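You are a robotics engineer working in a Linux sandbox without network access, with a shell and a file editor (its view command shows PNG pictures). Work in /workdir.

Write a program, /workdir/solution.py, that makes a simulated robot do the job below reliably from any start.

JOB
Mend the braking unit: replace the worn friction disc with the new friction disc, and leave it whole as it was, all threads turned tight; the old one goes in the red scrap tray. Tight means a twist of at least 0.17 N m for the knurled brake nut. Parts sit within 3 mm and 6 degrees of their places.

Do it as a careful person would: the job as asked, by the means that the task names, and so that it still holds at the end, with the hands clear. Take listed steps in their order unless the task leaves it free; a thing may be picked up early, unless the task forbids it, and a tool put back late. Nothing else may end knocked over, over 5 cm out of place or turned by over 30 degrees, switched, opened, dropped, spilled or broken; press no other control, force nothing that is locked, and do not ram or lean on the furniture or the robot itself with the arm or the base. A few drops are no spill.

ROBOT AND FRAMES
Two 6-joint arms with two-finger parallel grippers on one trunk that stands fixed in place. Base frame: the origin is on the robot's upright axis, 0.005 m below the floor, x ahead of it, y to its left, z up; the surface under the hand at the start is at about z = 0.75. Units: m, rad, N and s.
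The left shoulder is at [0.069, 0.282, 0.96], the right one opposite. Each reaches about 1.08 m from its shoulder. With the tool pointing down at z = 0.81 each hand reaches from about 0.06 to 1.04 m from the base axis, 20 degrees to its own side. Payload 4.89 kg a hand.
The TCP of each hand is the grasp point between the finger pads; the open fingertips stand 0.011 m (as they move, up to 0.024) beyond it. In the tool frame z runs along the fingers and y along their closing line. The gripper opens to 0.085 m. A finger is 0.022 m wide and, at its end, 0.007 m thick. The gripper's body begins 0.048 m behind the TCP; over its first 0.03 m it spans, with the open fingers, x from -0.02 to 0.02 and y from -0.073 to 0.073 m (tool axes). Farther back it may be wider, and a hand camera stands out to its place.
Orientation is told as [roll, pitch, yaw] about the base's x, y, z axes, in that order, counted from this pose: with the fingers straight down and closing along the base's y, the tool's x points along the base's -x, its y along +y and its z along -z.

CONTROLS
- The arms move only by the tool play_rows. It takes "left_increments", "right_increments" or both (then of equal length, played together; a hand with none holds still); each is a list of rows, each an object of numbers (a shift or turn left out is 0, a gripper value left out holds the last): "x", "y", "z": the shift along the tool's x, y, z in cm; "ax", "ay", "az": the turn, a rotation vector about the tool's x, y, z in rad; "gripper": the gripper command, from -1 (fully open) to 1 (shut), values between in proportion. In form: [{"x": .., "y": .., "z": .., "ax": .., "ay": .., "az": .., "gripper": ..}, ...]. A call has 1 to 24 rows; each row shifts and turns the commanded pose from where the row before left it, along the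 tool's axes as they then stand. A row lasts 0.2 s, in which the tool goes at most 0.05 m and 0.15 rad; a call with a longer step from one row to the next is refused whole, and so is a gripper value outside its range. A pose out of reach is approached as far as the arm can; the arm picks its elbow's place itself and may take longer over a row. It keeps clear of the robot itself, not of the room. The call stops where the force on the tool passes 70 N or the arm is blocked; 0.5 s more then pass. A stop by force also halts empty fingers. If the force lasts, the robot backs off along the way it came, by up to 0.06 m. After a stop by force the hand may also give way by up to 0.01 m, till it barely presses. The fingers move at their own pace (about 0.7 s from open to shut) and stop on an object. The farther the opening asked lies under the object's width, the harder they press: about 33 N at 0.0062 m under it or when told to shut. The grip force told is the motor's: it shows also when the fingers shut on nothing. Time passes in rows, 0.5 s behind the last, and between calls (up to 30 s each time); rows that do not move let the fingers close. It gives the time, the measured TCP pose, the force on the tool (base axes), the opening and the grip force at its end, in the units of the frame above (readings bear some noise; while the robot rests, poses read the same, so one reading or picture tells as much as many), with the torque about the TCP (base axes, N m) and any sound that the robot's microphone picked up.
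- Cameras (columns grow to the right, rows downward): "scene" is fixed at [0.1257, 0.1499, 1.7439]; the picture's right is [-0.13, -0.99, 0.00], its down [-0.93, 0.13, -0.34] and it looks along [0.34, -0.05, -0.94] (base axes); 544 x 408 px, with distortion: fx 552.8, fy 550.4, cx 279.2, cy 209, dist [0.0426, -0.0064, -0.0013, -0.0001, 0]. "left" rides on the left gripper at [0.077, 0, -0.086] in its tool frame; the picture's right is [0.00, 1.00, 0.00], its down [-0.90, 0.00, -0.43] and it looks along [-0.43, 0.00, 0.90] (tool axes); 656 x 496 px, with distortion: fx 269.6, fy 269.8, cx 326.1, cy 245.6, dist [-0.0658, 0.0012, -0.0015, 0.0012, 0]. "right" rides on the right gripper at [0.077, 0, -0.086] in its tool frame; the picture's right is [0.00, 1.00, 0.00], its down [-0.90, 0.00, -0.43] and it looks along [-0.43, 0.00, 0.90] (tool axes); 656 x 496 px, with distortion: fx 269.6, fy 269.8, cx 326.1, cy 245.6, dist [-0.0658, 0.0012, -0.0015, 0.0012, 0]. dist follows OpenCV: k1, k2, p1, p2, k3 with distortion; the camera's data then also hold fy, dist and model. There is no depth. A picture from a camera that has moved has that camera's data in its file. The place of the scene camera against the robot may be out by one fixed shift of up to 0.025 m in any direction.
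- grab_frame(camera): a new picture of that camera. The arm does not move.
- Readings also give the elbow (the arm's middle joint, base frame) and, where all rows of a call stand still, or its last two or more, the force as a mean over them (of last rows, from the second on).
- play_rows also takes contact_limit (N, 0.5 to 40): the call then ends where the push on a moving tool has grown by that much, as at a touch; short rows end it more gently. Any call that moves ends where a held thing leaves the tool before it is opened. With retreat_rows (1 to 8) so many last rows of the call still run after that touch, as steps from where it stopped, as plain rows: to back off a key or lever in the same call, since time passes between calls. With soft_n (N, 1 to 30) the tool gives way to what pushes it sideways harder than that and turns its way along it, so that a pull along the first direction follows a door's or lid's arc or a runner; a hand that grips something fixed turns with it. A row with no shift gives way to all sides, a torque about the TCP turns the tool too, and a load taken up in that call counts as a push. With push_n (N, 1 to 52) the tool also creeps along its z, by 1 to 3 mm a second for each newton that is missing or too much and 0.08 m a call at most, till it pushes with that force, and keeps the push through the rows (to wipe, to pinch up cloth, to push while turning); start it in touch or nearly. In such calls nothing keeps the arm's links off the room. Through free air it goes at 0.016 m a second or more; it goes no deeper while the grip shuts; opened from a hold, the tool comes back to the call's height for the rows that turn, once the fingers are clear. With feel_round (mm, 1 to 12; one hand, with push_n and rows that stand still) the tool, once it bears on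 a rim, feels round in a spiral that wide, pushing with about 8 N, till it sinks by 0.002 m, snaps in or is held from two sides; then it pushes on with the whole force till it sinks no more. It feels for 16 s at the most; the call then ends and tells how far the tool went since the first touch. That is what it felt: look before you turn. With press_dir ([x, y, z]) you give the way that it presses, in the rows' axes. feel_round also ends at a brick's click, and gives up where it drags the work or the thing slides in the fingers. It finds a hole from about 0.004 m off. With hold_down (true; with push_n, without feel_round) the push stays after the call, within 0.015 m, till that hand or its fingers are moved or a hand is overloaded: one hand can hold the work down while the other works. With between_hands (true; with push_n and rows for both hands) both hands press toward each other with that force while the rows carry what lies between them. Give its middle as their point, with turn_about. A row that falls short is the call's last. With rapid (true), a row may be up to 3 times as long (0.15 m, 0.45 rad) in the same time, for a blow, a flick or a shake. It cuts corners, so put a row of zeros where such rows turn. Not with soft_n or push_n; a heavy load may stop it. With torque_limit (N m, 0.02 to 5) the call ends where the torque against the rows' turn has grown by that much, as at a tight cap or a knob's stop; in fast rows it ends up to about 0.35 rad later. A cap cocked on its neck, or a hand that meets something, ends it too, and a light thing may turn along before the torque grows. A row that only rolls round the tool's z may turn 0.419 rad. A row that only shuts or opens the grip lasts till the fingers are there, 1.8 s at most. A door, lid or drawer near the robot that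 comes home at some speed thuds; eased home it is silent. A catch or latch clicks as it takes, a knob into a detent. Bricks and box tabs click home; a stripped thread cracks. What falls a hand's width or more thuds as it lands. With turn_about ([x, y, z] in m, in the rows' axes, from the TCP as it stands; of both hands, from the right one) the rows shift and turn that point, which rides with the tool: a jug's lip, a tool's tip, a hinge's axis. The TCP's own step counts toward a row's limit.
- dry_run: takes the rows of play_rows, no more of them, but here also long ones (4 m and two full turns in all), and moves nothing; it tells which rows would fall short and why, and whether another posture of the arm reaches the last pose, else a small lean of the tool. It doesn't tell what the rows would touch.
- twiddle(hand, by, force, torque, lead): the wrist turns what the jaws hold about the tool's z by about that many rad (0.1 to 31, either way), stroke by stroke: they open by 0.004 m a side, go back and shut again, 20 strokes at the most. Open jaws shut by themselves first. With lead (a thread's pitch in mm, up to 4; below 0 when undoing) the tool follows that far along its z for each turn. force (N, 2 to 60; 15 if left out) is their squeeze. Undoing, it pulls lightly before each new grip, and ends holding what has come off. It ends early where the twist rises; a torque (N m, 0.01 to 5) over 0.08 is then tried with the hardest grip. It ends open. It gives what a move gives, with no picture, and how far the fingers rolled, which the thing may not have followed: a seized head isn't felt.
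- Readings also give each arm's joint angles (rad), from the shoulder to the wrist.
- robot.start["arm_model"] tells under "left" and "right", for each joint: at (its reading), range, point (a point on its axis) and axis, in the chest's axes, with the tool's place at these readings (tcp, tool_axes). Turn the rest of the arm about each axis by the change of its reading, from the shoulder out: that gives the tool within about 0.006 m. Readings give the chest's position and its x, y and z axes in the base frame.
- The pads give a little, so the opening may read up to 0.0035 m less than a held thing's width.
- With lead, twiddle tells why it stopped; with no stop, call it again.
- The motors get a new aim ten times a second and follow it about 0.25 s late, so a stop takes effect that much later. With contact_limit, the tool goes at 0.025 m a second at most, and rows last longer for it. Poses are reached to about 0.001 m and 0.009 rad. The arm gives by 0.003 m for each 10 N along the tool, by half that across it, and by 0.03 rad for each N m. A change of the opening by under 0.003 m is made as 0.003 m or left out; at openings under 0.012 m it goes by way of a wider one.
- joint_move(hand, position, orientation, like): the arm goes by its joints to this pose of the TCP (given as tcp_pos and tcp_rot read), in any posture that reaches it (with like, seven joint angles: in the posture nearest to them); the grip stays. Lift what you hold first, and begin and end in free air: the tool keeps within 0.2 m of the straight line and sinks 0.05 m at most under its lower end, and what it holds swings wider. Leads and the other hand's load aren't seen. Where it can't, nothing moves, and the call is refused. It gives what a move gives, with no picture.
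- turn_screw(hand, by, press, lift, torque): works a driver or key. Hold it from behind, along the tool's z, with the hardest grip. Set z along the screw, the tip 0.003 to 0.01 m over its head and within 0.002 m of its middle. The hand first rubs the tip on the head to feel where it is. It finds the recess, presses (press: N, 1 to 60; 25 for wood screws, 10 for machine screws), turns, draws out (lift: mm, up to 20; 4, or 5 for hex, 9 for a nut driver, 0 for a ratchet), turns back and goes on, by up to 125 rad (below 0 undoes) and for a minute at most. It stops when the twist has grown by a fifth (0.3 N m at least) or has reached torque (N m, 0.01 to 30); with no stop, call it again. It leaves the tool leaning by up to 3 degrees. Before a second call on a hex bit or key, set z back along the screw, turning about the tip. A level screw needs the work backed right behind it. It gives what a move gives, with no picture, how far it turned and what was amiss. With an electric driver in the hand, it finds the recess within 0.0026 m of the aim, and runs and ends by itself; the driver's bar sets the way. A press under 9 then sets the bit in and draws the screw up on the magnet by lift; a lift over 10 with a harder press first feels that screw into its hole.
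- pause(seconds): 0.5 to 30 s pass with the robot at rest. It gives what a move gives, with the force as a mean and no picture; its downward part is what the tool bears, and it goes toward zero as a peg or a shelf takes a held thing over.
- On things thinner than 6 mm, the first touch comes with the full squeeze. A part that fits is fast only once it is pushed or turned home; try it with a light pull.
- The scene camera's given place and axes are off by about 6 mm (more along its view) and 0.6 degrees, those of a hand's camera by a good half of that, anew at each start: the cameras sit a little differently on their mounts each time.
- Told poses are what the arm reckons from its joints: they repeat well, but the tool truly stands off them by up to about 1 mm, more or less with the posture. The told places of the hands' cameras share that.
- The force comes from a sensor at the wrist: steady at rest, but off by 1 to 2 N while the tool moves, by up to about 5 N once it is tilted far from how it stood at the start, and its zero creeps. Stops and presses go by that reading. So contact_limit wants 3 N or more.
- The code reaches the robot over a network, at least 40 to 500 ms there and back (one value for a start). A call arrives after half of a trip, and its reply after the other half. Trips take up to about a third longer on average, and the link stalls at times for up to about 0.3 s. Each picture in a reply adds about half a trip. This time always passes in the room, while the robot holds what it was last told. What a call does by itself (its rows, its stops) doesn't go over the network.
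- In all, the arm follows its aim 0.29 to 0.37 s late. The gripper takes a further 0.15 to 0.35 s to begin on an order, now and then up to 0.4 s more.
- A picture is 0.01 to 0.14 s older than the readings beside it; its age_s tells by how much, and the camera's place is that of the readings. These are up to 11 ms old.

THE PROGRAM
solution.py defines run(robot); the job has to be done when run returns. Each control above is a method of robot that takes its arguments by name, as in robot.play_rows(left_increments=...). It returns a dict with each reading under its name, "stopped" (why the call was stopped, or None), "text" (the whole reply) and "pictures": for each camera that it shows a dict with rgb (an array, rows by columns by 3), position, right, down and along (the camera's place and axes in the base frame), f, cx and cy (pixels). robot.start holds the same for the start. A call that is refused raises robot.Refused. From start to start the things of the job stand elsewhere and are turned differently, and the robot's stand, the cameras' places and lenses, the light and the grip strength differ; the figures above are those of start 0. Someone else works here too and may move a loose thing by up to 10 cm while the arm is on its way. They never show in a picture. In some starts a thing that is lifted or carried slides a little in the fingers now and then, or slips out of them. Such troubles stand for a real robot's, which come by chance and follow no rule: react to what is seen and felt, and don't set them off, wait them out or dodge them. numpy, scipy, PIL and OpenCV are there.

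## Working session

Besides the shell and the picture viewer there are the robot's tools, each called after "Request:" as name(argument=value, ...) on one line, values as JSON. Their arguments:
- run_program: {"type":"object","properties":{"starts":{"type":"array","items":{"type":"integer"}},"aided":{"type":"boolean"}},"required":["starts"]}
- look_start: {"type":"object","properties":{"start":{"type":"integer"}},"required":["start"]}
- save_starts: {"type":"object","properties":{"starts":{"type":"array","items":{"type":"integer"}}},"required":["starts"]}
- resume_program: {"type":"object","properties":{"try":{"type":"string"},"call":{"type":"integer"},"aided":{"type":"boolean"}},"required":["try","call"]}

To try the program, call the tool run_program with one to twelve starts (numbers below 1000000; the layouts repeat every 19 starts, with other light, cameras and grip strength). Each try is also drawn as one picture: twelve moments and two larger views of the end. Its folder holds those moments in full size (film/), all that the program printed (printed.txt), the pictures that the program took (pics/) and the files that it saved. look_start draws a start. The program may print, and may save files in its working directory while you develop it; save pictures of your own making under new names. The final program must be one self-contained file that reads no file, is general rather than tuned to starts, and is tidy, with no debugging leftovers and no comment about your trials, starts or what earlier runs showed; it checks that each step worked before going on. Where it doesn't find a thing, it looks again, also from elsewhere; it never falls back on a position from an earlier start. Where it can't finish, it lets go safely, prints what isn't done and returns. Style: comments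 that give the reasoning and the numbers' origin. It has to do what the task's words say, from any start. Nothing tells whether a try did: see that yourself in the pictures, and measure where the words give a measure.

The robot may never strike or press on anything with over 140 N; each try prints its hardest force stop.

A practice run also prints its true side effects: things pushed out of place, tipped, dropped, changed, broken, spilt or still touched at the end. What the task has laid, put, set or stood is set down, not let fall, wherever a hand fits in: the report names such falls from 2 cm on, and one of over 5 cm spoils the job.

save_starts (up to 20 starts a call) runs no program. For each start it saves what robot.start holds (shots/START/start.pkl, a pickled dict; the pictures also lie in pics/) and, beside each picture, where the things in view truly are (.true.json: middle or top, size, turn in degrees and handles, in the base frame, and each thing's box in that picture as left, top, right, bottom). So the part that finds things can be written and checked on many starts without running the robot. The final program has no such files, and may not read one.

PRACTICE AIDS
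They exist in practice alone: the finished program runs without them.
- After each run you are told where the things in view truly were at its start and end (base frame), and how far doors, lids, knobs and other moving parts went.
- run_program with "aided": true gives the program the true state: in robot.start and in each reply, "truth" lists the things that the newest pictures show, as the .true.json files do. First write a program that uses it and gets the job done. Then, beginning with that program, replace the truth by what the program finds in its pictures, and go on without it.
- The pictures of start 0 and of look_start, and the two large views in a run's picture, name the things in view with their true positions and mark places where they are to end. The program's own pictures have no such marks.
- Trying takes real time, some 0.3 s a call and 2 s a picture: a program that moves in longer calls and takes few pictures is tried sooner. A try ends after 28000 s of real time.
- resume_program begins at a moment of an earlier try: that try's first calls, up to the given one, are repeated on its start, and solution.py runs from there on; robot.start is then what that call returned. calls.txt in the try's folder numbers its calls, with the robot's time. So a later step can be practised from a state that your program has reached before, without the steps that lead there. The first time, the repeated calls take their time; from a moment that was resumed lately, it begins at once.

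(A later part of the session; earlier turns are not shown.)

```bash
cd /workdir && ls && wc -l dev/*.py && cat build.sh && cat dev/p3_arm.py
```

```text
__pycache__
build.sh
dev
dev_bak15
dev_bak17
dev_bak19
pics
runs
shots
solution.py
start0
tmp
  1781 dev/core.py
     4 dev/cov.py
    59 dev/debug.py
    41 dev/drops.py
    31 dev/e1.py
    25 dev/e2.py
    33 dev/e3.py
    61 dev/e4.py
    41 dev/e5.py
    44 dev/e6.py
    30 dev/e7.py
    51 dev/lib0.py
     2 dev/nocov.py
    74 dev/p0_head.py
   104 dev/p1_shapes.py
   144 dev/p1b_kinds.py
   313 dev/p2_vision.py
   188 dev/p3_arm.py
   344 dev/p4_find.py
   297 dev/p5_handle.py
   317 dev/p6_job.py
    31 dev/x1.py
  4015 total
#!/bin/bash
cd /workdir
cat dev/p0_head.py dev/p1_shapes.py dev/p1b_kinds.py dev/p2_vision.py dev/p3_arm.py dev/p4_find.py dev/p5_handle.py dev/p6_job.py > dev/core.py
cp dev/core.py solution.py
for f in "$@"; do cat dev/$f.py >> solution.py; done
python3 -m py_compile solution.py

# ---------------------------------------------------------------------------------------- the arm
# A hand's frame is its TCP with the orientation as the robot tells it: with the fingers down its
# z points up, the jaws close along its y, and the camera sits on its -x side.

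TO_TOOL = np.array([-1.0, 1.0, -1.0])
FINGER_HALF_WIDTH = 0.011
FULL_GAP = 0.085
SHUT = 0.006            # nothing but the cover's wall is held by less
WRIST_SWING = 2.8       # the last joint's stops are at 3.05 rad
MOST_LEAN = 0.92        # leaning farther toward the shoulder, the wrist's housing nears the table

Posture = namedtuple("Posture", "heading stretch wrist housing")


def fingertip(gap):
    """How far the tips stand beyond the TCP: 11 mm open, 24 mm shut, swinging on 57 mm links."""
    return 0.024 - 0.057 + np.sqrt(0.057 ** 2 - (gap / 2 - 0.0055) ** 2)


def thickness(above_tip):
    """A finger is 7 mm thick at its end; from 12 mm above that its linkage spreads outward."""
    return 0.007 + 0.8 * np.maximum(above_tip - 0.012, 0)


@cache
def hand_balls(gap):
    """Balls (x, y, z, radius) that stand for the fingers' edges, the knuckles, palm and camera."""
    finger = np.array([(x * FINGER_HALF_WIDTH, gap / 2 + y, above - fingertip(gap), 0)
                       for above in np.arange(0, 0.037, 0.004) for y in (0, thickness(above))
                       for x in np.linspace(-1, 1, 7)] + [(0, 0.052, 0.055, 0.024)])
    return np.vstack([finger, finger * (1, -1, 1, 1), (0, 0, 0.11, 0.058), (-0.08, 0, 0.095, 0.032)])


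def lowest_point(hand, gap):
    balls = hand_balls(gap)
    return np.min(apply(hand, balls[:, :3])[:, 2] - balls[:, 3])


class Mishap(Exception):
    """A step went wrong in a way that a fresh look and another go may put right."""


class Arm:
    """One arm: straight moves to poses, the jaws and the hand's camera."""

    def __init__(self, robot, side):
        self.robot, self.side = robot, side
        self.load = self.grip = None    # the part that the jaws carry, and its pose in the hand
        self.read(robot.start)
        self.aim = self.hand            # rows count from the commanded pose, so that is kept track of
        self.told_mount = relative(self.hand, View(robot.start["pictures"][side]).camera)
        self.correction = np.eye(4)

        model = robot.start["arm_model"][side]
        point, across = np.array(model["point"]), np.array(model["axis"][1])
        self.base = point[0] + robot.start["chest position"]
        self.side_offset = (point[0] - point[6]) @ across
        self.wrist_link = abs((point[6] - point[5]) @ np.array(model["axis"][5]))
        self.hand_length = (point[5] - model["tcp"]) @ self.hand[:3, 2]
        links = np.cross(point[[3, 4]] - point[[1, 3]], across)
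        self.span = np.linalg.norm(links, axis=1).sum() - 0.005     # keeps the elbow a little bent

    def read(self, reply):
        def reading(name):
            return reply[f"{self.side}_{name}"]
        self.hand = pose(reading("tcp_pos"), Rotation.from_euler("xyz", reading("tcp_rot")).as_rotvec())
        self.gap, self.wrist = reading("finger_gap"), reading("joint angles")[-1]
        self.push, self.twist, self.text = reading("ft_force")[2], reading("torque")[2], reply["text"]
        if self.load:
            self.load.frame = self.hand @ self.grip

    def posture(self, hand):
        """For a pose of the hand: the arm's heading, its stretch, the last joint's angle, and
        points along the housing that joins forearm and wrist."""
        wrist = apply(hand, (0, 0, self.hand_length)) - self.base
        heading = np.arctan2(wrist[1], wrist[0]) + np.arcsin(
            np.clip(self.side_offset / np.hypot(*wrist[:2]), -1, 1))
        across = np.array([-np.sin(heading), np.cos(heading), 0])
        outward = np.cross(across, hand[:3, 2])
        outward /= np.linalg.norm(outward) + 1e-12
        fifth = wrist - self.wrist_link * outward
        fourth = fifth + self.side_offset * across
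        return Posture(heading, np.linalg.norm(fourth), np.arctan2(-outward @ hand[:3, 1], outward @ hand[:3, 0]),
                       self.base + np.linspace(fifth, fourth + 0.05 * across, 4))

    def reaches(self, hand):
        """Whether the arm can take a pose.  It leans far only toward its shoulder, where the table
        is known to be free; at a stretch of 0.17 m its elbow is folded up."""
        heading, stretch, wrist, _ = self.posture(hand)
        ahead, aside, up = relative(upright((0, 0, 0), heading), hand)[:3, 2]
        return (0.17 < stretch < self.span and abs(wrist) < 3.0
                and up > np.cos(MOST_LEAN) and max(ahead, abs(aside)) < 0.38)

    def facing(self, position, wrist=0.0):
        """The hand at a position, fingers down, with the last joint at this angle."""
        return upright(position, self.posture(upright(position)).heading + wrist)

    def within_reach(self, hand):
        """The pose itself, or the nearest one on the arm's heading that it reaches."""
        for _ in range(6):
            heading, stretch, *_ = self.posture(hand)
            lack = np.clip(stretch, 0.175, self.span) - stretch
            hand = pose((lack * np.cos(heading), lack * np.sin(heading), 0)) @ hand
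        return hand

    def row_to(self, target):
        """The row that takes the aim to a pose, rounded as the robot does so as not to drift."""
        step = relative(self.aim, target)
        shift, turn = np.round(step[:3, 3], 4), np.round(turn_of(step), 3)
        self.aim = self.aim @ pose(shift, turn)
        values = np.r_[shift * TO_TOOL * 100, turn * TO_TOOL]
        return dict(zip(("x", "y", "z", "ax", "ay", "az"), values.tolist()))

    def lose_load(self):
        part, self.load = self.load, None
        part.lost = True
        raise Mishap(f"{part.name} has slipped out of the fingers")

    def play(self, rows, **options):
        """Play rows; True if they ended early at the touch or the twist that was asked for."""
        for first in range(0, len(rows), 24):
            reply = self.robot.play_rows(**{f"{self.side}_increments": rows[first:first + 24]}, **options)
            before = self.gap
            self.read(reply)
            if reply["stopped"]:
                self.aim = self.hand
            if self.load and (self.gap < SHUT < before or "left the tool" in self.text):
                self.lose_load()
            if reply["stopped"]:
                if "asked" not in reply["stopped"]:
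                    raise Mishap(reply["stopped"])
                return True
        return False

    def move(self, target, step=0.04, settle=False):
        """Go straight to a pose, easing in and out, turning the way the last joint allows."""
        start = self.aim
        before, after = self.posture(start), self.posture(target)
        swing = after.wrist - self.wrist + wrap(after.heading - before.heading)
        swing += wrap(yaw_of(target) - yaw_of(start) - swing)
        tilt, new_tilt = (-tipping(frame, 0) for frame in (start, target))
        shift = target[:3, 3] - start[:3, 3]
        need = max(np.linalg.norm(shift) / step, np.linalg.norm([swing, *(new_tilt - tilt)]) / 0.12)
        paces = np.ones(1) if need < 0.3 else np.r_[0.35, np.ones(int(need + 0.3)), 0.35]
        rows = [self.row_to(pose(start[:3, 3] + s * shift, tilt + s * (new_tilt - tilt))
                            @ upright((0, 0, 0), yaw_of(start) + s * swing))
                for s in np.cumsum(paces) / paces.sum()]
        self.play(rows + [{"x": 0.0}] * (2 if settle else 0))
        # At rest in free air the hand is where it is told to be, give or take the joints' friction.
        error = relative(self.aim, self.hand)
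        if settle and (np.linalg.norm(error[:3, 3]) > 0.0007 or np.linalg.norm(turn_of(error)) > 0.006):
            self.aim = self.hand

    def feel(self, shift, force, fine=0.003):
        """Shift the hand till it meets a force; True if it did.  The last stretch goes slowly."""
        start, length = self.aim, np.linalg.norm(shift)
        way, coarse = shift / length, max(length - fine, 0)
        marks = np.r_[np.linspace(0, coarse, int(np.ceil(coarse / 0.008)) + 1)[1:],
                      np.linspace(coarse, length, int(np.ceil((length - coarse) / 0.0015)) + 1)[1:]]
        touched = self.play([self.row_to(pose(way * s) @ start) for s in marks], contact_limit=force)
        if touched:
            self.aim = pose(way * ((self.hand[:3, 3] - start[:3, 3]) @ way)) @ start
        return touched

    def roll_rows(self, angle, rise=0.0, step=0.4):
        """Rows that turn the hand about its own axis; counter-clockwise from above is positive."""
        start, count = self.aim, max(1, int(np.ceil(abs(angle) / step - 0.03)))
        return [self.row_to(start @ upright((0, 0, rise * s), angle * s))
                for s in np.arange(1, count + 1) / count]

    @staticmethod
    def jaw_rows(gap):
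        return [{"gripper": float(np.clip(1 - 2 * gap / FULL_GAP, -1, 1))}]

    def jaws(self, gap):
        self.load = None
        if abs(self.gap - gap) > 0.003:
            self.play(self.jaw_rows(gap))

    def look(self):
        view = View(self.robot.grab_frame(camera=self.side)["pictures"][self.side])
        view.hand, view.gap = view.camera @ np.linalg.inv(self.told_mount), self.gap
        view.camera = view.camera @ self.correction
        if self.load:
            view.load = self.load.kind.shape, view.hand @ self.grip
        return view
```

```bash
cd /workdir && cat dev/p0_head.py && cat dev/p4_find.py
```

```text
"""Mend the braking unit: swap the worn friction disc for the new one.

The leaflet gives the stack, bottom to top: hex shaft and three studs, friction disc, pressure
plate, three knurled nuts, red cover.  The left hand takes it apart from the top, parks the parts
on bare table, sets the worn disc in the scrap tray and builds the stack up again.

Everything is located by fitting the known outlines of the parts to edges in the hand camera's
pictures, afresh before each grasp and each placing, since things may be moved and may slip.
Poses are 4 x 4 matrices.  A part's frame lies in the middle of its foot, with z up its axis.
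"""
from collections import namedtuple
from functools import cache, partial
from itertools import chain, product

import cv2
import numpy as np
from scipy.spatial.transform import Rotation

UP = np.array([0.0, 0.0, 1.0])


# ---------------------------------------------------------------------------------------- poses

def pose(position=(0, 0, 0), turn=(0, 0, 0)):
    """The pose with this position and rotation vector."""
    result = np.eye(4)
    result[:3, :3] = Rotation.from_rotvec(np.array(turn, float)).as_matrix()
    result[:3, 3] = position
    return result


def upright(position, yaw=0.0):
    return pose(position, (0, 0, yaw))


def raised(frame, height):
    return pose((0, 0, height)) @ frame


def apply(frame, points):
    return np.asarray(points, float) @ frame[:3, :3].T + frame[:3, 3]


def relative(frame, other):
    """The pose `other` as seen from `frame`."""
    return np.linalg.solve(frame, other)


def turn_of(frame):
    return Rotation.from_matrix(frame[:3, :3]).as_rotvec()


def tilt_of(frame):
    return float(np.arccos(np.clip(frame[2, 2], -1, 1)))


def yaw_of(frame):
    """The turn about the frame's own z that is left when its tilt is taken out."""
    return float(np.arctan2(frame[1, 0] - frame[0, 1], frame[0, 0] + frame[1, 1]))


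def tipping(frame, tilt):
    """The least turn that gives the frame's z this tilt."""
    way = np.arctan2(frame[1, 2], frame[0, 2])
    return (tilt - tilt_of(frame)) * np.array([-np.sin(way), np.cos(way), 0])


def wrap(angle, period=2 * np.pi):
    return (angle + period / 2) % period - period / 2


def flat_distance(frame, other):
    return float(np.linalg.norm(frame[:2, 3] - other[:2, 3]))


# ---------------------------------------------------------------------------------------- finding

SURVEY_HEIGHT = 0.32    # the fingertips clear the leaflet, which stands 0.265 m high
LOOKING_GAP = 0.07      # the camera sees a whole part between the fingers


class Part:
    """A loose thing, its seat in the unit's frame, and where it was last seen or put."""

    def __init__(self, name, kind, seat=None):
        self.name, self.kind, self.seat = name, kind, seat
        self.frame = None
        self.handled = self.lost = False


class Finder:
    """Keeps track of the unit and the parts, and takes the hand about without meeting them."""

    def __init__(self, robot):
        self.robot, self.arm = robot, Arm(robot, "left")
        self.table = 0.75           # as told, till the cover has been touched
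        self.unit = self.leaflet = None
        self.cover = Part("the cover", COVER, (0, 0, COVER_SEAT))
        self.plate = Part("the pressure plate", PLATE, (0, 0, PLATE_SEAT))
        self.worn = Part("the worn disc", WORN_DISC, (0, 0, DISC_SEAT))
        self.new = Part("the new disc", NEW_DISC, (0, 0, DISC_SEAT))
        self.nuts = [Part(f"nut {number}", NUT, (*stud, NUT_SEAT)) for number, stud in enumerate(STUDS, 1)]
        self.tray = Part("the scrap tray", TRAY)
        self.parts = [self.cover, self.plate, self.worn, self.new, self.tray, *self.nuts]
        self.fitted = {self.cover, self.plate, self.worn, *self.nuts}
        self.close_views = []       # of the part that was located last
        self.overviews = []         # of the table round the unit

    def seat(self, part):
        return self.unit @ pose(part.seat)

    def others(self, part):
        return [other for other in self.parts if other is not part and other.frame is not None]

    def travel_height(self, hand=np.eye(4)):
        """The TCP's height at which a hand so turned, and its load, pass 15 mm over all parts."""
        arm, lowest = self.arm, lowest_point(hand, 0)
        tops = [part.kind.extent(part.frame)[1] for part in self.others(arm.load)]
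        if arm.load:
            lowest = min(lowest, arm.load.kind.extent(hand @ arm.grip)[0])
        return max([self.table + NUT_SEAT + NUT.height, *tops]) + 0.015 + hand[2, 3] - lowest

    def leaflet_gaps(self, points):
        return np.full(len(points), np.inf) if self.leaflet is None else LEAFLET.gaps(points, self.leaflet)

    def past_leaflet(self, start, end, height):
        """The least height, from this one up, at which the way between two poses clears the leaflet."""
        arm, balls = self.arm, [(0.095, 0.13)]      # this takes in the camera, however it is turned
        if arm.load:
            balls.append((apply(arm.grip, arm.load.kind.middle)[2], arm.load.kind.radius + 0.035))
        way = np.linspace(start[:3, 3], end[:3, 3], 20) * (1, 1, 0)
        while any(self.leaflet_gaps(way + (height + z) * UP).min() < radius for z, radius in balls):
            height += 0.01
        return height

    def at_height(self, hand, height):
        return self.arm.within_reach(raised(hand, height - hand[2, 3]))

    def travel(self, target):
        """Go up, across and down to a pose, and come to rest there."""
        arm = self.arm
        step = 0.03 if arm.load else 0.045
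        if flat_distance(arm.aim, target) > 0.02 or np.linalg.norm(turn_of(relative(arm.aim, target))) > 0.4:
            ends = arm.aim, target
            height = self.past_leaflet(*ends, max(max(end[2, 3], self.travel_height(end)) for end in ends))
            for end in ends:
                if end[2, 3] < height - 0.002:
                    arm.move(self.at_height(end, height), step)
        arm.move(target, step, settle=True)

    def look_from(self, position, wrist=0.0):
        hand = self.arm.within_reach(self.arm.facing(position, wrist))
        self.travel(self.at_height(hand, self.past_leaflet(hand, hand, hand[2, 3])))
        return self.arm.look()

    def gaps(self, points, part):
        """How far points lie from the table, the leaflet, the unit and all parts but this one."""
        return np.min([points[:, 2] - self.table, self.leaflet_gaps(points), distances(points, UNIT_SOLIDS, self.unit),
                       *[other.kind.gaps(points, other.frame) for other in self.others(part)]], axis=0)

    def clearance(self, hand, gap, part):
        """The room round the hand and the wrist's housing, which is 0.13 m across."""
        balls, housing = hand_balls(gap), self.arm.posture(hand).housing
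        gaps = self.gaps(np.vstack([apply(hand, balls[:, :3]), housing]), part)
        return float(np.min(gaps - np.r_[balls[:, 3], [0.065] * len(housing)]))

    # ---- the unit

    def find_cover(self):
        """Find the closed unit roughly: in the first pictures, else from other places."""
        def views():
            if self.cover.frame is None:
                yield from map(View, self.robot.start["pictures"].values())
            else:
                yield self.look_from((*self.cover.frame[:2, 3], self.table + SURVEY_HEIGHT))
            for post in ((0.6, 0.1), (0.45, 0.5), (0.8, 0.35), (0.4, 0.05), (0.75, -0.1)):
                yield self.look_from((*post, self.table + SURVEY_HEIGHT))
                yield View(self.robot.grab_frame(camera="scene")["pictures"]["scene"])

        for view in views():
            for frame in self.covers_in(view, (0.6, 0.1), 0.6):
                return frame
        raise Mishap("the braking unit is not to be seen")

    def covers_in(self, view, centre, half):
        """The covers that stand level; those printed on the sloping leaflet do not."""
        zone = (*centre, self.table + COVER_SEAT), half, (0,)
        return [upright(frame[:3, 3], yaw_of(frame)) for frame in detect(COVER, [view], [zone])
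                if tilt_of(frame) < 0.15]

    def calibrate(self):
        """Find the unit, the table's height and the true place of the hand's camera.

        The camera's told place is some 3 mm out.  Seen from all round the cover must stay put,
        which fixes all of that but the height; a touch on the cover's knob gives the height.
        """
        arm, cover, top = self.arm, self.cover, Shape(COVER_TOP, COVER.shape.solids)
        arm.jaws(FULL_GAP)
        cover.frame = self.find_cover()
        view = self.look_from((*cover.frame[:2, 3], self.table + SURVEY_HEIGHT))
        for cover.frame in self.covers_in(view, cover.frame[:2, 3], 0.3):
            break
        else:
            raise Mishap("the unit is not where it seemed to be")
        knob = apply(cover.frame, COVER.height * UP)
        left = arm.facing(knob)[:3, 1]
        views = [self.look_from(knob + height * UP + aside * left, wrist) for height, aside, wrist in
                 ((0.12, 0.06, -1.9), (0.045, 0, -1.9), (0.045, 0, 0), (0.045, 0, 1.9), (0.12, -0.06, 1.9))]
        frame, nudge = fit_with_camera(top, cover.frame, views, [0.02, 0.02, 0.02, 0, 0, 0.2],
                                       [0.004] * 3 + [0.006] * 3, reaches=(16, 16, 12, 8, 5, 3, 2, 1.5, 1.5))
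        for view in views:
            view.camera = view.camera @ nudge
        if min(match(top, frame, [view]) for view in views) < 0.7:
            raise Mishap("the pictures of the cover do not agree")
        arm.correction, cover.frame = arm.correction @ nudge, frame

        self.touch_knob()
        error = self.height_over_knob()
        arm.move(raised(arm.aim, 0.016))
        arm.correction = relative(arm.told_mount, raised(arm.told_mount @ arm.correction, error))
        cover.frame = raised(frame, error)
        self.unit = raised(cover.frame, -COVER_SEAT)
        self.table = self.unit[2, 3]

    def find_leaflet(self):
        """Find the one tall thing that stands near the work, so as to keep off it."""
        over_unit = self.arm.facing((*self.unit[:2, 3], self.table + SURVEY_HEIGHT))
        for aside in (0, -0.15, 0.15):
            views = [self.look_from(apply(over_unit, (0, aside, 0)), wrist) for wrist in (-1.9, 0, 1.9)]
            self.leaflet = detect_leaflet(views, self.unit[:3, 3])
            if self.leaflet is not None:
                return
        print("no leaflet is in sight")

    def height_over_knob(self):
        return self.arm.hand[2, 3] - fingertip(0) - self.cover.frame[2, 3] - COVER.height

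    def touch_knob(self):
        """Set the shut fingertips on the cover's knob."""
        view = self.look_from(apply(self.cover.frame, (COVER.height + 0.04) * UP))
        if match(COVER.shape, self.cover.frame, [view], reach=3.0) < SEEN:
            raise Mishap("the unit has been moved")
        self.arm.jaws(0)
        if not self.arm.feel(-0.028 * UP, 4, fine=0.024) or abs(self.height_over_knob()) > 0.011:
            raise Mishap("the cover's knob was not felt where it was seen")

    def unit_kind(self):
        return unit_kind(self.worn in self.fitted or self.new in self.fitted, self.plate in self.fitted,
                         [number for number, nut in enumerate(self.nuts) if nut in self.fitted])

    def sight_unit(self, view):
        """Bring the unit's pose up to date from a picture; it is not bolted to the table."""
        kind, height = (COVER, COVER_SEAT) if self.cover in self.fitted else (self.unit_kind(), 0)
        guess = raised(self.unit, height)
        frame = fit(kind.shape, guess, [view], [0.003, 0.003, 0, 0, 0, 0.02], reaches=(5, 3, 2, 1.5))
        if match(kind.shape, frame, [view]) < SEEN:
            found = detect(kind, [view], [(guess[:3, 3], 0.25, (0,))], yaw_of(guess), loose=False)
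            if not found:
                return False
            frame = found[0]
        self.unit = raised(frame, -height)
        for part in self.fitted:
            part.frame = self.seat(part)
        return True

    def locate_unit(self):
        """Look at the unit from straight over it, and give that view."""
        self.arm.jaws(LOOKING_GAP)
        for rise, wrist in ((0, 0), (0, 0), (0.1, 0), (0, 0.8), (0.15, -0.8), (0, -0.8), (0, 0)):
            before = self.unit
            view = self.look_from((*before[:2, 3], self.travel_height() + rise), wrist)
            if self.sight_unit(view) and rise == 0 and flat_distance(before, self.unit) < 0.015:
                return view
        # A part that has slipped, or has not gone into its seat, may lie on the unit and hide it.
        if any(part.lost or flat_distance(part.frame, self.unit) < 0.1
               for part in self.others(None) if part not in self.fitted):
            return view
        raise Mishap("the unit is not to be seen")

    def is_seated(self, part, view):
        """Whether a picture shows a part in its seat, by a good margin on 3 mm and 6 degrees."""
        seat, shape = self.seat(part), part.kind.shape
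        frame = fit(shape, seat, [view], [0.003, 0.003, 0, 0, 0, 0.1], reaches=(5, 3, 2, 1.5))
        error = relative(seat, frame)
        return (match(shape, frame, [view]) > SEEN and np.linalg.norm(error[:3, 3]) < 0.0022
                and abs(yaw_of(error)) < np.radians(4.5))

    def nut_rise(self, nut, view):
        """How high over its seat a nut is seen on its stud, or None if it is not there."""
        frames = [raised(self.seat(nut), rise) for rise in np.arange(-0.001, 0.009, 0.0005)]
        frame = max(frames, key=lambda frame: match(NUT.shape, frame, [view], reach=1.5))
        frame = fit(NUT.shape, frame, [view], [0, 0, 0.002, 0, 0, 0], reaches=(2, 1.5))
        seen = match(NUT.shape, frame, [view], reach=2.0) > 0.7     # a bare stud has round outlines too
        return frame[2, 3] - self.seat(nut)[2, 3] if seen else None

    # ---- loose parts

    def search(self, part, views, around, half):
        """The poses at which views show a part about a place, save where its twins stand.

        A part that has been handled may have fallen, to the table or on the unit, and tumbled.
        """
        zones = [((*around[:2, 3], self.table), half, (0,))]
        if part.handled:
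            zones += [(self.unit[:3, 3], 0.11, np.arange(0.008, 0.11, 0.012))]
        twins = [other.frame for other in self.others(part) if other.kind is part.kind]
        yaw = 0.0 if part.frame is None else yaw_of(part.frame)
        return [frame for frame in detect(part.kind, views, zones, yaw, tumbled=part.handled)
                if part.kind.extent(frame)[0] > self.table - 0.006
                and all(np.linalg.norm(apply(frame - twin, part.kind.middle)) > 0.015 for twin in twins)]

    def survey(self, part):
        """Guesses at where a part is, from pairs of high pictures all round the unit.

        The search for the tray begins on the right hand's side, any other on the left hand's.
        """
        height = self.table + SURVEY_HEIGHT
        over_unit, side = self.arm.facing((*self.unit[:2, 3], height)), -1 if part is self.tray else 1
        posts = [] if part.frame is None else [(*part.frame[:2, 3], height)]
        posts += [apply(over_unit, (ahead, side * aside, 0)) for ahead, aside in
                  ((0.03, 0.28), (0.03, -0.28), (-0.15, 0), (0.22, 0.2), (0.22, -0.2), (-0.1, 0.5), (-0.1, -0.5))]
        for post, wrist in product(posts, (0, 1.3)):
            centre = self.arm.within_reach(self.arm.facing(post))
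            views = [self.look_from(apply(centre, (0, aside, 0)), wrist) for aside in (-0.06, 0.06)]
            yield from self.search(part, views, centre, 0.45)

    def inspect(self, part, guess):
        """Look for a part at and round a guess, from three sides; True if it was found.

        Turning the wrist swings the camera by 0.15 m, which gives heights to a millimetre.
        """
        for _ in range(3):
            over = *apply(guess, part.kind.middle)[:2], self.travel_height()
            side = np.copysign(1.5, self.arm.wrist)
            views = self.close_views = [self.look_from(over, wrist) for wrist in (side, 0, -side)]
            frame = refine(part.kind, guess, views, loose=True)
            seen = is_seen(part.kind, frame, views)
            # Unless it plainly stands as it was left, some other pose may explain the pictures better.
            if (not seen or match(part.kind.shape, frame, views) < 0.7 or max(tilt_of(guess), tilt_of(frame)) > 0.15
                    or np.linalg.norm(apply(frame - guess, part.kind.middle)) > 0.008):
                frame = next(iter(self.search(part, views, guess, 0.2)), frame if seen else None)
            if frame is None:
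                return False
            part.frame = frame
            if flat_distance(frame, guess) < 0.04 and over[2] < self.travel_height() + 0.02:
                return True
            guess = frame
        return False

    def locate(self, part):
        """Find a loose part: where it was last, else round there, else all about the unit."""
        self.arm.jaws(LOOKING_GAP)
        guesses = chain([] if part.frame is None else [part.frame], self.survey(part))
        if not any(self.inspect(part, guess) for guess in guesses):
            raise Mishap(f"{part.name} is not to be seen")
        part.lost = False
        if self.cover not in (part, *self.fitted):  # it is tall enough to be in the hand's way
            self.follow(self.cover, self.close_views)

    def follow(self, part, views):
        """Keep up with a part that stands on the table, should it have been moved by up to 0.1 m."""
        if match(part.kind.shape, part.frame, views, reach=3.0) < SEEN:
            zone = (*part.frame[:2, 3], self.table), 0.25, (0,)
            found = detect(part.kind, views, [zone], yaw_of(part.frame), loose=False)
            part.frame = next((frame for frame in found if flat_distance(frame, part.frame) < 0.12), part.frame)

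    # ---- room on the table

    def look_for_room(self, part):
        """Look over the table, from more places if need be, till a few spots are known for a part."""
        over_unit = self.arm.facing((*self.unit[:2, 3], self.table + SURVEY_HEIGHT))
        self.overviews = []
        for post in ((-0.06, 0), (-0.1, -0.15), (-0.1, 0.15), (-0.28, 0)):
            self.overviews.append(self.look_from(apply(over_unit, (*post, 0))))
            # A part that has to be turned over needs more choice, as the hand will lean far.
            if len(self.free_spots(part)) > (40 if tilt_of(part.frame) > 0.5 else 4):
                return

    def free_spots(self, part, spare=0.025):
        """Places on bare table near the unit, with so much room and reach to spare; the best first."""
        step = 0.004
        grid = level_grid(self.unit[:3, 3], self.table, 0.55, step)

        def away_from(place):
            return np.linalg.norm(grid[..., :2] - place[:2], axis=2)

        def depth(region):
            return cv2.distanceTransform(np.uint8(region), cv2.DIST_L2, 5) * step

        from_unit = away_from(self.unit[:3, 3])
        known, in_sight = bare_table(self.overviews, grid, (from_unit > 0.1) & (from_unit < 0.17))
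        known |= from_unit < 0.105
        # The table is convex, so it ends where the hull of its bare part does.
        patches = cv2.connectedComponents(np.uint8(known))[1]
        known = patches == patches[from_unit < 0.1][0]
        hull = cv2.convexHull(cv2.findNonZero(np.uint8(known)))
        inland = depth(cv2.fillConvexPoly(np.uint8(~in_sight), hull, 1))

        allowed = (from_unit > 0.14 + spare) & (np.abs(away_from(self.arm.base) - 0.61) < 0.3 - spare)
        allowed &= self.leaflet_gaps(grid.reshape(-1, 3) + 0.13 * UP).reshape(allowed.shape) > 0.1 + spare
        cost = from_unit - 0.8 * np.minimum(inland, 0.4)    # round parts are best kept far from the edge
        if part is self.cover:      # the hand has to fit between it and the unit, should a part fall there
            cost -= 4 * np.minimum(from_unit, 0.22)
        for other in self.others(part):
            if other not in self.fitted:
                apart = away_from(apply(other.frame, other.kind.middle))
                allowed &= apart > other.kind.radius + part.kind.radius + 0.015 + spare
                known |= apart < other.kind.radius + 0.02
                if self.cover in (part, other):     # the camera hangs low enough to meet the cover
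                    cost -= 6 * np.minimum(apart, 0.14)
        room = depth(known & (from_unit < 0.54))
        allowed &= room > max(part.kind.radius, 0.025) + spare
        cost = np.where(allowed, cost - 3 * np.minimum(room, 0.11), np.inf)     # the camera stands out 0.11 m
        spots = []
        while np.isfinite(cost.min()):
            spots.append(grid[np.unravel_index(cost.argmin(), cost.shape)])
            cost[away_from(spots[-1]) < 0.03] = np.inf
        return spots
```

```bash
cd /workdir && cat dev/p5_handle.py
```

```text
# --------------------------------------------------------------------------------------- handling

OPENING = 0.014     # the open jaws pass a part by 7 mm a side
TURNS = np.radians(np.arange(0, 360, 15))

# Where a pad may bear on a part: from the pad's middle line, and from the fingertip.  The pad's
# corners serve a leaning hand, whose lowest edge has to stay off the part's shoulder.
PAD_PLACES = [(0, 0.01), (0, 0.007), (0, 0.0035),
              *[(side * x, z) for x, z in ((0.0055, 0.0055), (0.004, 0.0025), (0.007, 0.003), (0.0085, 0.002))
                for side in (-1, 1)]]

Choice = namedtuple("Choice", "grasp width merit")     # the grasp is the hand's pose in the part's frame

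# The plate's rim is too thin to stand on; let go at a tilt under 84 degrees, it settles on its foot.
PLATE_TIPS = 1.4


def leans(rest):
    """Angles between fingers and a part's axis at which it can be set down so tilted, the easiest first."""
    angles = sorted(np.linspace(0, np.pi, 49), key=lambda angle: abs(angle - rest))
    return [angle for angle in angles if abs(angle - rest) < MOST_LEAN]


def resting(kind, grip, rest):
    """The least leaning pose of the hand that rests its load on the origin, so tilted."""
    lean = pose(turn=tipping(grip, rest))
    return pose(-np.r_[apply(lean @ grip, kind.middle)[:2], kind.extent(lean @ grip)[0]]) @ lean


@cache
def grasps(kind, grip, lean, rest):
    """The hand's poses in a part's frame for a grip and a lean, each with its pad's depth.

    The fingers keep off the part's other faces and, when it is set down so tilted, off the table.
    """
    if grip.slope and not np.isclose(lean, LIES):   # end to end, a lean is the same as a turn
        return []
    # A flat pad meets a hollow wall with its edges first, so that is tried with the jaws wider.
    fingers, found = hand_balls(grip.width + (0.01 if grip.offset else 0.005)), []
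    for (x, z), side in product(PAD_PLACES, (-1, 1) if lean else (1,)):
        grasp = (pose((0, grip.offset, grip.height), (grip.slope, 0, 0)) @ pose(turn=(0, side * lean, 0))
                 @ pose((-x, 0, fingertip(grip.width) - z)))
        at_rest = resting(kind, np.linalg.inv(grasp), tilt_of(grasp) if rest is None else rest)
        if (np.min(kind.gaps(apply(grasp, fingers[:, :3]), np.eye(4)) - fingers[:, 3]) > 0.0018
                and tilt_of(at_rest) < MOST_LEAN and lowest_point(at_rest, grip.width) > 0.001):
            found.append((grasp, z - abs(x) / 2))
    return found


class Handler(Finder):
    """Takes parts up, sets them down and lowers them into their seats.

    A fallen part is righted a quarter turn at a time: a hand that leans by 45 degrees takes it,
    spins it by half a turn, and sets it down.
    """

    def __init__(self, robot):
        super().__init__(robot)
        self.blocked = []           # the last grasps that met something unseen

    def rests(self, part):
        """The tilts at which to set a part down, the best first; None is just as it is held.

        Scrap may as well lie on its face.
        """
        return STANDS, {self.plate: PLATE_TIPS, self.worn: HEADSTAND}.get(part, LIES), None

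    def was_blocked(self, hand):
        return any(flat_distance(hand, other) < 0.02 and abs(hand[:3, 1] @ other[:3, 1]) > 0.85
                   for other in self.blocked)

    def clutter_beside(self, part):
        """Gives a function of a grasp: the share of the fingertips that is over neither part nor table."""
        if part in self.fitted or not part.handled:
            return lambda choice: 0.0
        step, middle = 0.001, apply(part.frame, part.kind.middle)
        grid = level_grid(middle, self.table, 0.12, step)
        own = np.linalg.norm(grid[..., :2] - middle[:2], axis=2) < part.kind.radius + 0.004
        free = own | bare_table(self.close_views, grid, ~own)[0]

        def share(choice):
            balls = hand_balls(choice.width + OPENING)
            tips = apply(part.frame @ choice.grasp, balls[balls[:, 2] < balls[0, 2] + 0.01, :3])
            columns, rows = np.round((tips - grid[0, 0])[:, :2] / step).astype(int).T
            return 1 - free[rows, columns].mean()
        return share

    def clear_of(self, hand, top):
        """A hand's pose drawn back along its fingers till they are 10 mm or more over this height."""
        return self.arm.within_reach(hand @ pose(max(top + 0.036 - hand[2, 3], 0.02) / hand[2, 2] * UP))

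    def room_at(self, hand, gap, part, frame, lift=0.03):
        """The room for a hand at a part and on its way there; none where the arm falls short."""
        if hand[2, 2] < np.cos(MOST_LEAN) or not (self.arm.reaches(hand) and self.arm.reaches(raised(hand, lift))):
            return -np.inf
        return min(self.clearance(place, gap, part)
                   for place in (hand, self.clear_of(hand, part.kind.extent(frame)[1])))

    def grasp_choices(self, part, frames, lift, rests):
        """Lists of grasps that work with a part in all these poses, the least leaning first."""
        level = np.arctan2(frames[0][2, 1], frames[0][2, 0] + 1e-3)     # the jaws close level at this turn
        turns = [upright((0, 0, 0), level + turn) for turn in TURNS]
        for rest, grip in product(rests, part.kind.grips):
            for lean in leans(tilt_of(frames[0]) if rest is None else rest):
                choices = []
                for (grasp, depth), turn in product(grasps(part.kind, grip, lean, rest), turns):
                    hands = [frame @ turn @ grasp for frame in frames]
                    room = min(self.room_at(hand, grip.width + OPENING, part, frame, lift)
                               for hand, frame in zip(hands, frames))
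                    if room > 0.0015 and not self.was_blocked(hands[0]):
                        effort = max(abs(self.arm.posture(hand).wrist) + 3 * tilt_of(hand) for hand in hands)
                        merit = min(room, 0.01) + 1.5 * depth - 0.002 * effort
                        choices.append(Choice(turn @ grasp, grip.width, merit))
                if choices:
                    yield choices

    def plan_grasp(self, part, lift, goal=None):
        """The best grasp with which the arm can lift a part, and set it on a goal."""
        frames = [part.frame] if goal is None or tilt_of(part.frame) > 0.3 else [part.frame, goal]
        clutter, bests = self.clutter_beside(part), []
        for choices in self.grasp_choices(part, frames, max(lift, 0.03), self.rests(part)):
            bests.append(max(choices, key=lambda choice: choice.merit - 0.06 * clutter(choice)))
            if clutter(bests[-1]) < 0.15:
                break
        if not bests:
            self.blocked = []
            raise Mishap(f"the fingers cannot get at {part.name}")
        return min(bests, key=lambda choice: round(clutter(choice), 1))

    def confirm(self, part, view):
        """Make sure, from just over it, that a part is still there; unless its neighbours hide it."""
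        shape, middle = part.kind.shape, apply(part.frame, part.kind.middle)
        if self.gaps(np.linspace(view.camera[:3, 3], middle, 20)[:16], part).min() < 0.01:
            return
        frame = fit(shape, part.frame, [*self.close_views, view], [0.002, 0.002, 0.001, 0, 0, 0],
                    reaches=(5, 3, 2, 1.5))
        if match(shape, frame, [view], reach=2.5) < 0.45:
            raise Mishap(f"{part.name} has been moved")
        part.frame = frame

    def pick(self, part, lift, goal=None):
        """Take a part from where it was just seen, and lift it."""
        arm = self.arm
        grasp, width, _ = self.plan_grasp(part, lift, goal)
        arm.jaws(width + OPENING)
        self.travel(self.clear_of(part.frame @ grasp, part.kind.extent(part.frame)[1]))
        if part not in self.fitted:
            self.confirm(part, arm.look())
        hand = part.frame @ grasp
        if arm.feel(hand[:3, 3] - arm.aim[:3, 3], 8) and arm.hand[2, 3] > hand[2, 3] + 0.003:
            self.blocked = [*self.blocked[-1:], hand]
            raise Mishap(f"the fingers met something beside {part.name}")

        arm.jaws(0)
        part.handled = True
        if abs(arm.gap - width) > 0.003:
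            arm.jaws(width + OPENING)
            raise Mishap(f"the jaws missed {part.name}")
        # The jaws centre the part along their line; in the other ways it stays where it was.
        arm.load, arm.grip = part, pose(relative(arm.hand, hand)[:3, 3] * (1, 0, 1)) @ np.linalg.inv(grasp)
        self.fitted.discard(part)
        # The cover is a push fit; the unit's weight of some 40 N holds against that pull.
        if arm.feel(lift * UP, 36 if part is self.cover else 20):
            arm.jaws(width + OPENING)
            raise Mishap(f"{part.name} catches on something")

    def check_grip(self, view):
        """Measure how the load sits in the jaws; True if it has slid since it was last seen."""
        arm, shape = self.arm, self.arm.load.kind.shape
        spin = 0.03 if arm.load.kind.period else 0
        pinched = apply(np.linalg.inv(arm.grip), (0.006 - fingertip(arm.gap)) * UP)
        fit_held = partial(fit, shape, views=[view], axes=view.hand[:3, :3], held=True)

        def merit(frame):   # a tilted rim fits two poses, but the pinched spot is still between the pads
            return match(shape, frame, [view], held=True) - 8 * abs(apply(relative(view.hand, frame), pinched)[0])

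        firm = fit_held(view.hand @ arm.grip, freedom=[0.002, 0.001, 0, 0, 0, spin], reaches=(4, 3, 2, 1.5))
        # It may be anywhere down the pads, and may have swung about the jaws' line.  So much
        # freedom always fits a little better, and has to win by a margin.
        loose = max((fit_held(view.hand @ raised(arm.grip, -slide), freedom=[0.005, 0.0005, 0.003, 0.01, swing, spin])
                     for slide, swing in product(np.arange(0, 0.021, 0.004), (0.01, 0.2))), key=merit)
        slid = merit(loose) > merit(firm) + 0.18
        frame = loose if slid else firm
        if match(shape, frame, [view], held=True, reach=1.5) > SEEN:
            arm.grip = relative(view.hand, frame)
        elif arm.gap < SHUT:
            arm.lose_load()
        return slid

    def hand_for(self, frame):
        """The hand's pose that gives its load this pose."""
        return frame @ np.linalg.inv(self.arm.grip)

    def let_go(self):
        arm, part = self.arm, self.arm.load
        arm.jaws(arm.gap + OPENING)
        arm.move(self.clear_of(arm.aim, part.kind.extent(part.frame)[1]), 0.02, settle=True)

    def placing(self, spots):
        """The hand's pose that sets its load down on the first of some spots that will do.

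        The load is stood up if the grasp allows it.  Else it is laid with its top toward the
        shoulder, as far as that goes, and where the next grasp can take it further.
        """
        arm, part = self.arm, self.arm.load
        rests = self.rests(part)
        for (rest, next_rests), spot in product(((STANDS, ()), (rests[1], rests[:1]), (rests[1], rests[1:2]),
                                                 (None, rests[:2]), (None, ())), spots):
            at_rest = resting(part.kind, arm.grip, tilt_of(arm.grip) if rest is None else rest)
            hands = [hand for hand in (arm.facing(spot, yaw) @ at_rest for yaw in TURNS)
                     if self.room_at(hand, arm.gap + OPENING, part, hand @ arm.grip) > -0.001]
            if hands and rest not in (LIES, None):
                return min(hands, key=lambda hand: abs(arm.posture(hand).wrist))
            if hands:
                # A little off the arm's heading, as the last joint stops short of half a turn.
                hand = min(hands, key=lambda hand: (hand @ arm.grip)[:3, 2] @ arm.facing(spot, 0.26)[:3, 0])
                if not next_rests or any(self.grasp_choices(part, [hand @ arm.grip], 0.03, next_rests)):
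                    return hand
        raise Mishap(f"there is no room to set {part.name} down")

    def set_down(self, spots):
        """Lower the load on to one of some spots till it bears there, and let go."""
        arm = self.arm
        hand = self.placing(spots)
        self.travel(raised(hand, 0.03))
        if self.check_grip(arm.look()):
            hand = self.placing(spots)
            self.travel(raised(hand, 0.03))
        for force in (4, 6):        # a first stop in mid-air may be the force reading's noise
            touched = arm.feel((hand[2, 3] - 0.012 - arm.aim[2, 3]) * UP, force, fine=0.02)
            if arm.hand[2, 3] < hand[2, 3] + 0.003:
                break
        # A wide part that hangs askew touches early, with its rim.
        if not touched or arm.hand[2, 3] > hand[2, 3] + max(0.012, 0.45 * arm.load.kind.radius):
            raise Mishap(f"the place for {arm.load.name} is not clear")
        self.let_go()

    def park(self):
        """Set the load down on a free spot; if none is known, look over the table for one."""
        part = self.arm.load
        if not self.overviews:
            self.look_for_room(part)
        try:
            self.set_down(self.free_spots(part) + self.free_spots(part, spare=0.01))
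        except Mishap:
            self.overviews = []
            raise

    def holds_squarely(self):
        """Whether the load is held by its top.  The wrist spins a nut, which has to lie on its axis."""
        arm, grip = self.arm, self.arm.load.kind.grips[0]
        lean, offset = (0.02, 0.0015) if arm.load.kind is NUT else (0.25, 0.01)
        return (tilt_of(arm.grip) < lean and abs(apply(arm.grip, grip.height * UP)[0]) < offset
                and abs(arm.gap - grip.width) < 0.003)

    def fetch(self, part, lift, goal=None):
        """Take up a loose part squarely by its top, standing it up or bringing it nearer first."""
        for _ in range(7):
            self.locate(part)
            if tilt_of(part.frame) > 0.5 or not self.arm.reaches(self.arm.facing(part.frame[:3, 3])):
                self.look_for_room(part)
            self.pick(part, lift, goal)
            if self.holds_squarely():
                return
            self.park()
        raise Mishap(f"{part.name} cannot be gripped squarely")

    def lower_on(self, part, rest, clear, turn):
        """Lower the load over its seat, till its foot stands `rest` over that.

        `clear` is the height from which it is aimed, just over what it has to slip on to, and
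        `turn` its turn against the seat.
        """
        arm = self.arm

        def target(height, nudge=0.0):
            return self.hand_for(raised(self.seat(part), height) @ upright((0, 0, 0), turn + nudge))

        # The pointed studs and shaft guide a part from 2 mm off, but hardly turn it.
        for nudge in (0, 0, 0.05, -0.05, 0.1, -0.1) if part is self.new else (0, 0, 0):
            self.travel(self.at_height(target(clear), self.travel_height(target(clear))))
            view = arm.look()
            if self.check_grip(view) and not (self.holds_squarely() and arm.reaches(target(clear))):
                raise Mishap(f"{part.name} has slid in the fingers")
            self.sight_unit(view)
            self.travel(target(clear, nudge))
            for force in (5, 9):
                arm.feel((target(rest)[2, 3] - 0.004 - arm.aim[2, 3]) * UP, force, fine=0.03)
                excess = arm.hand[2, 3] - target(rest)[2, 3]
                if abs(excess) < 0.002:
                    return
                if excess < 0:
                    break
            arm.move(raised(arm.aim, clear - rest - excess), 0.01)
        raise Mishap(f"{part.name} does not go on")
```

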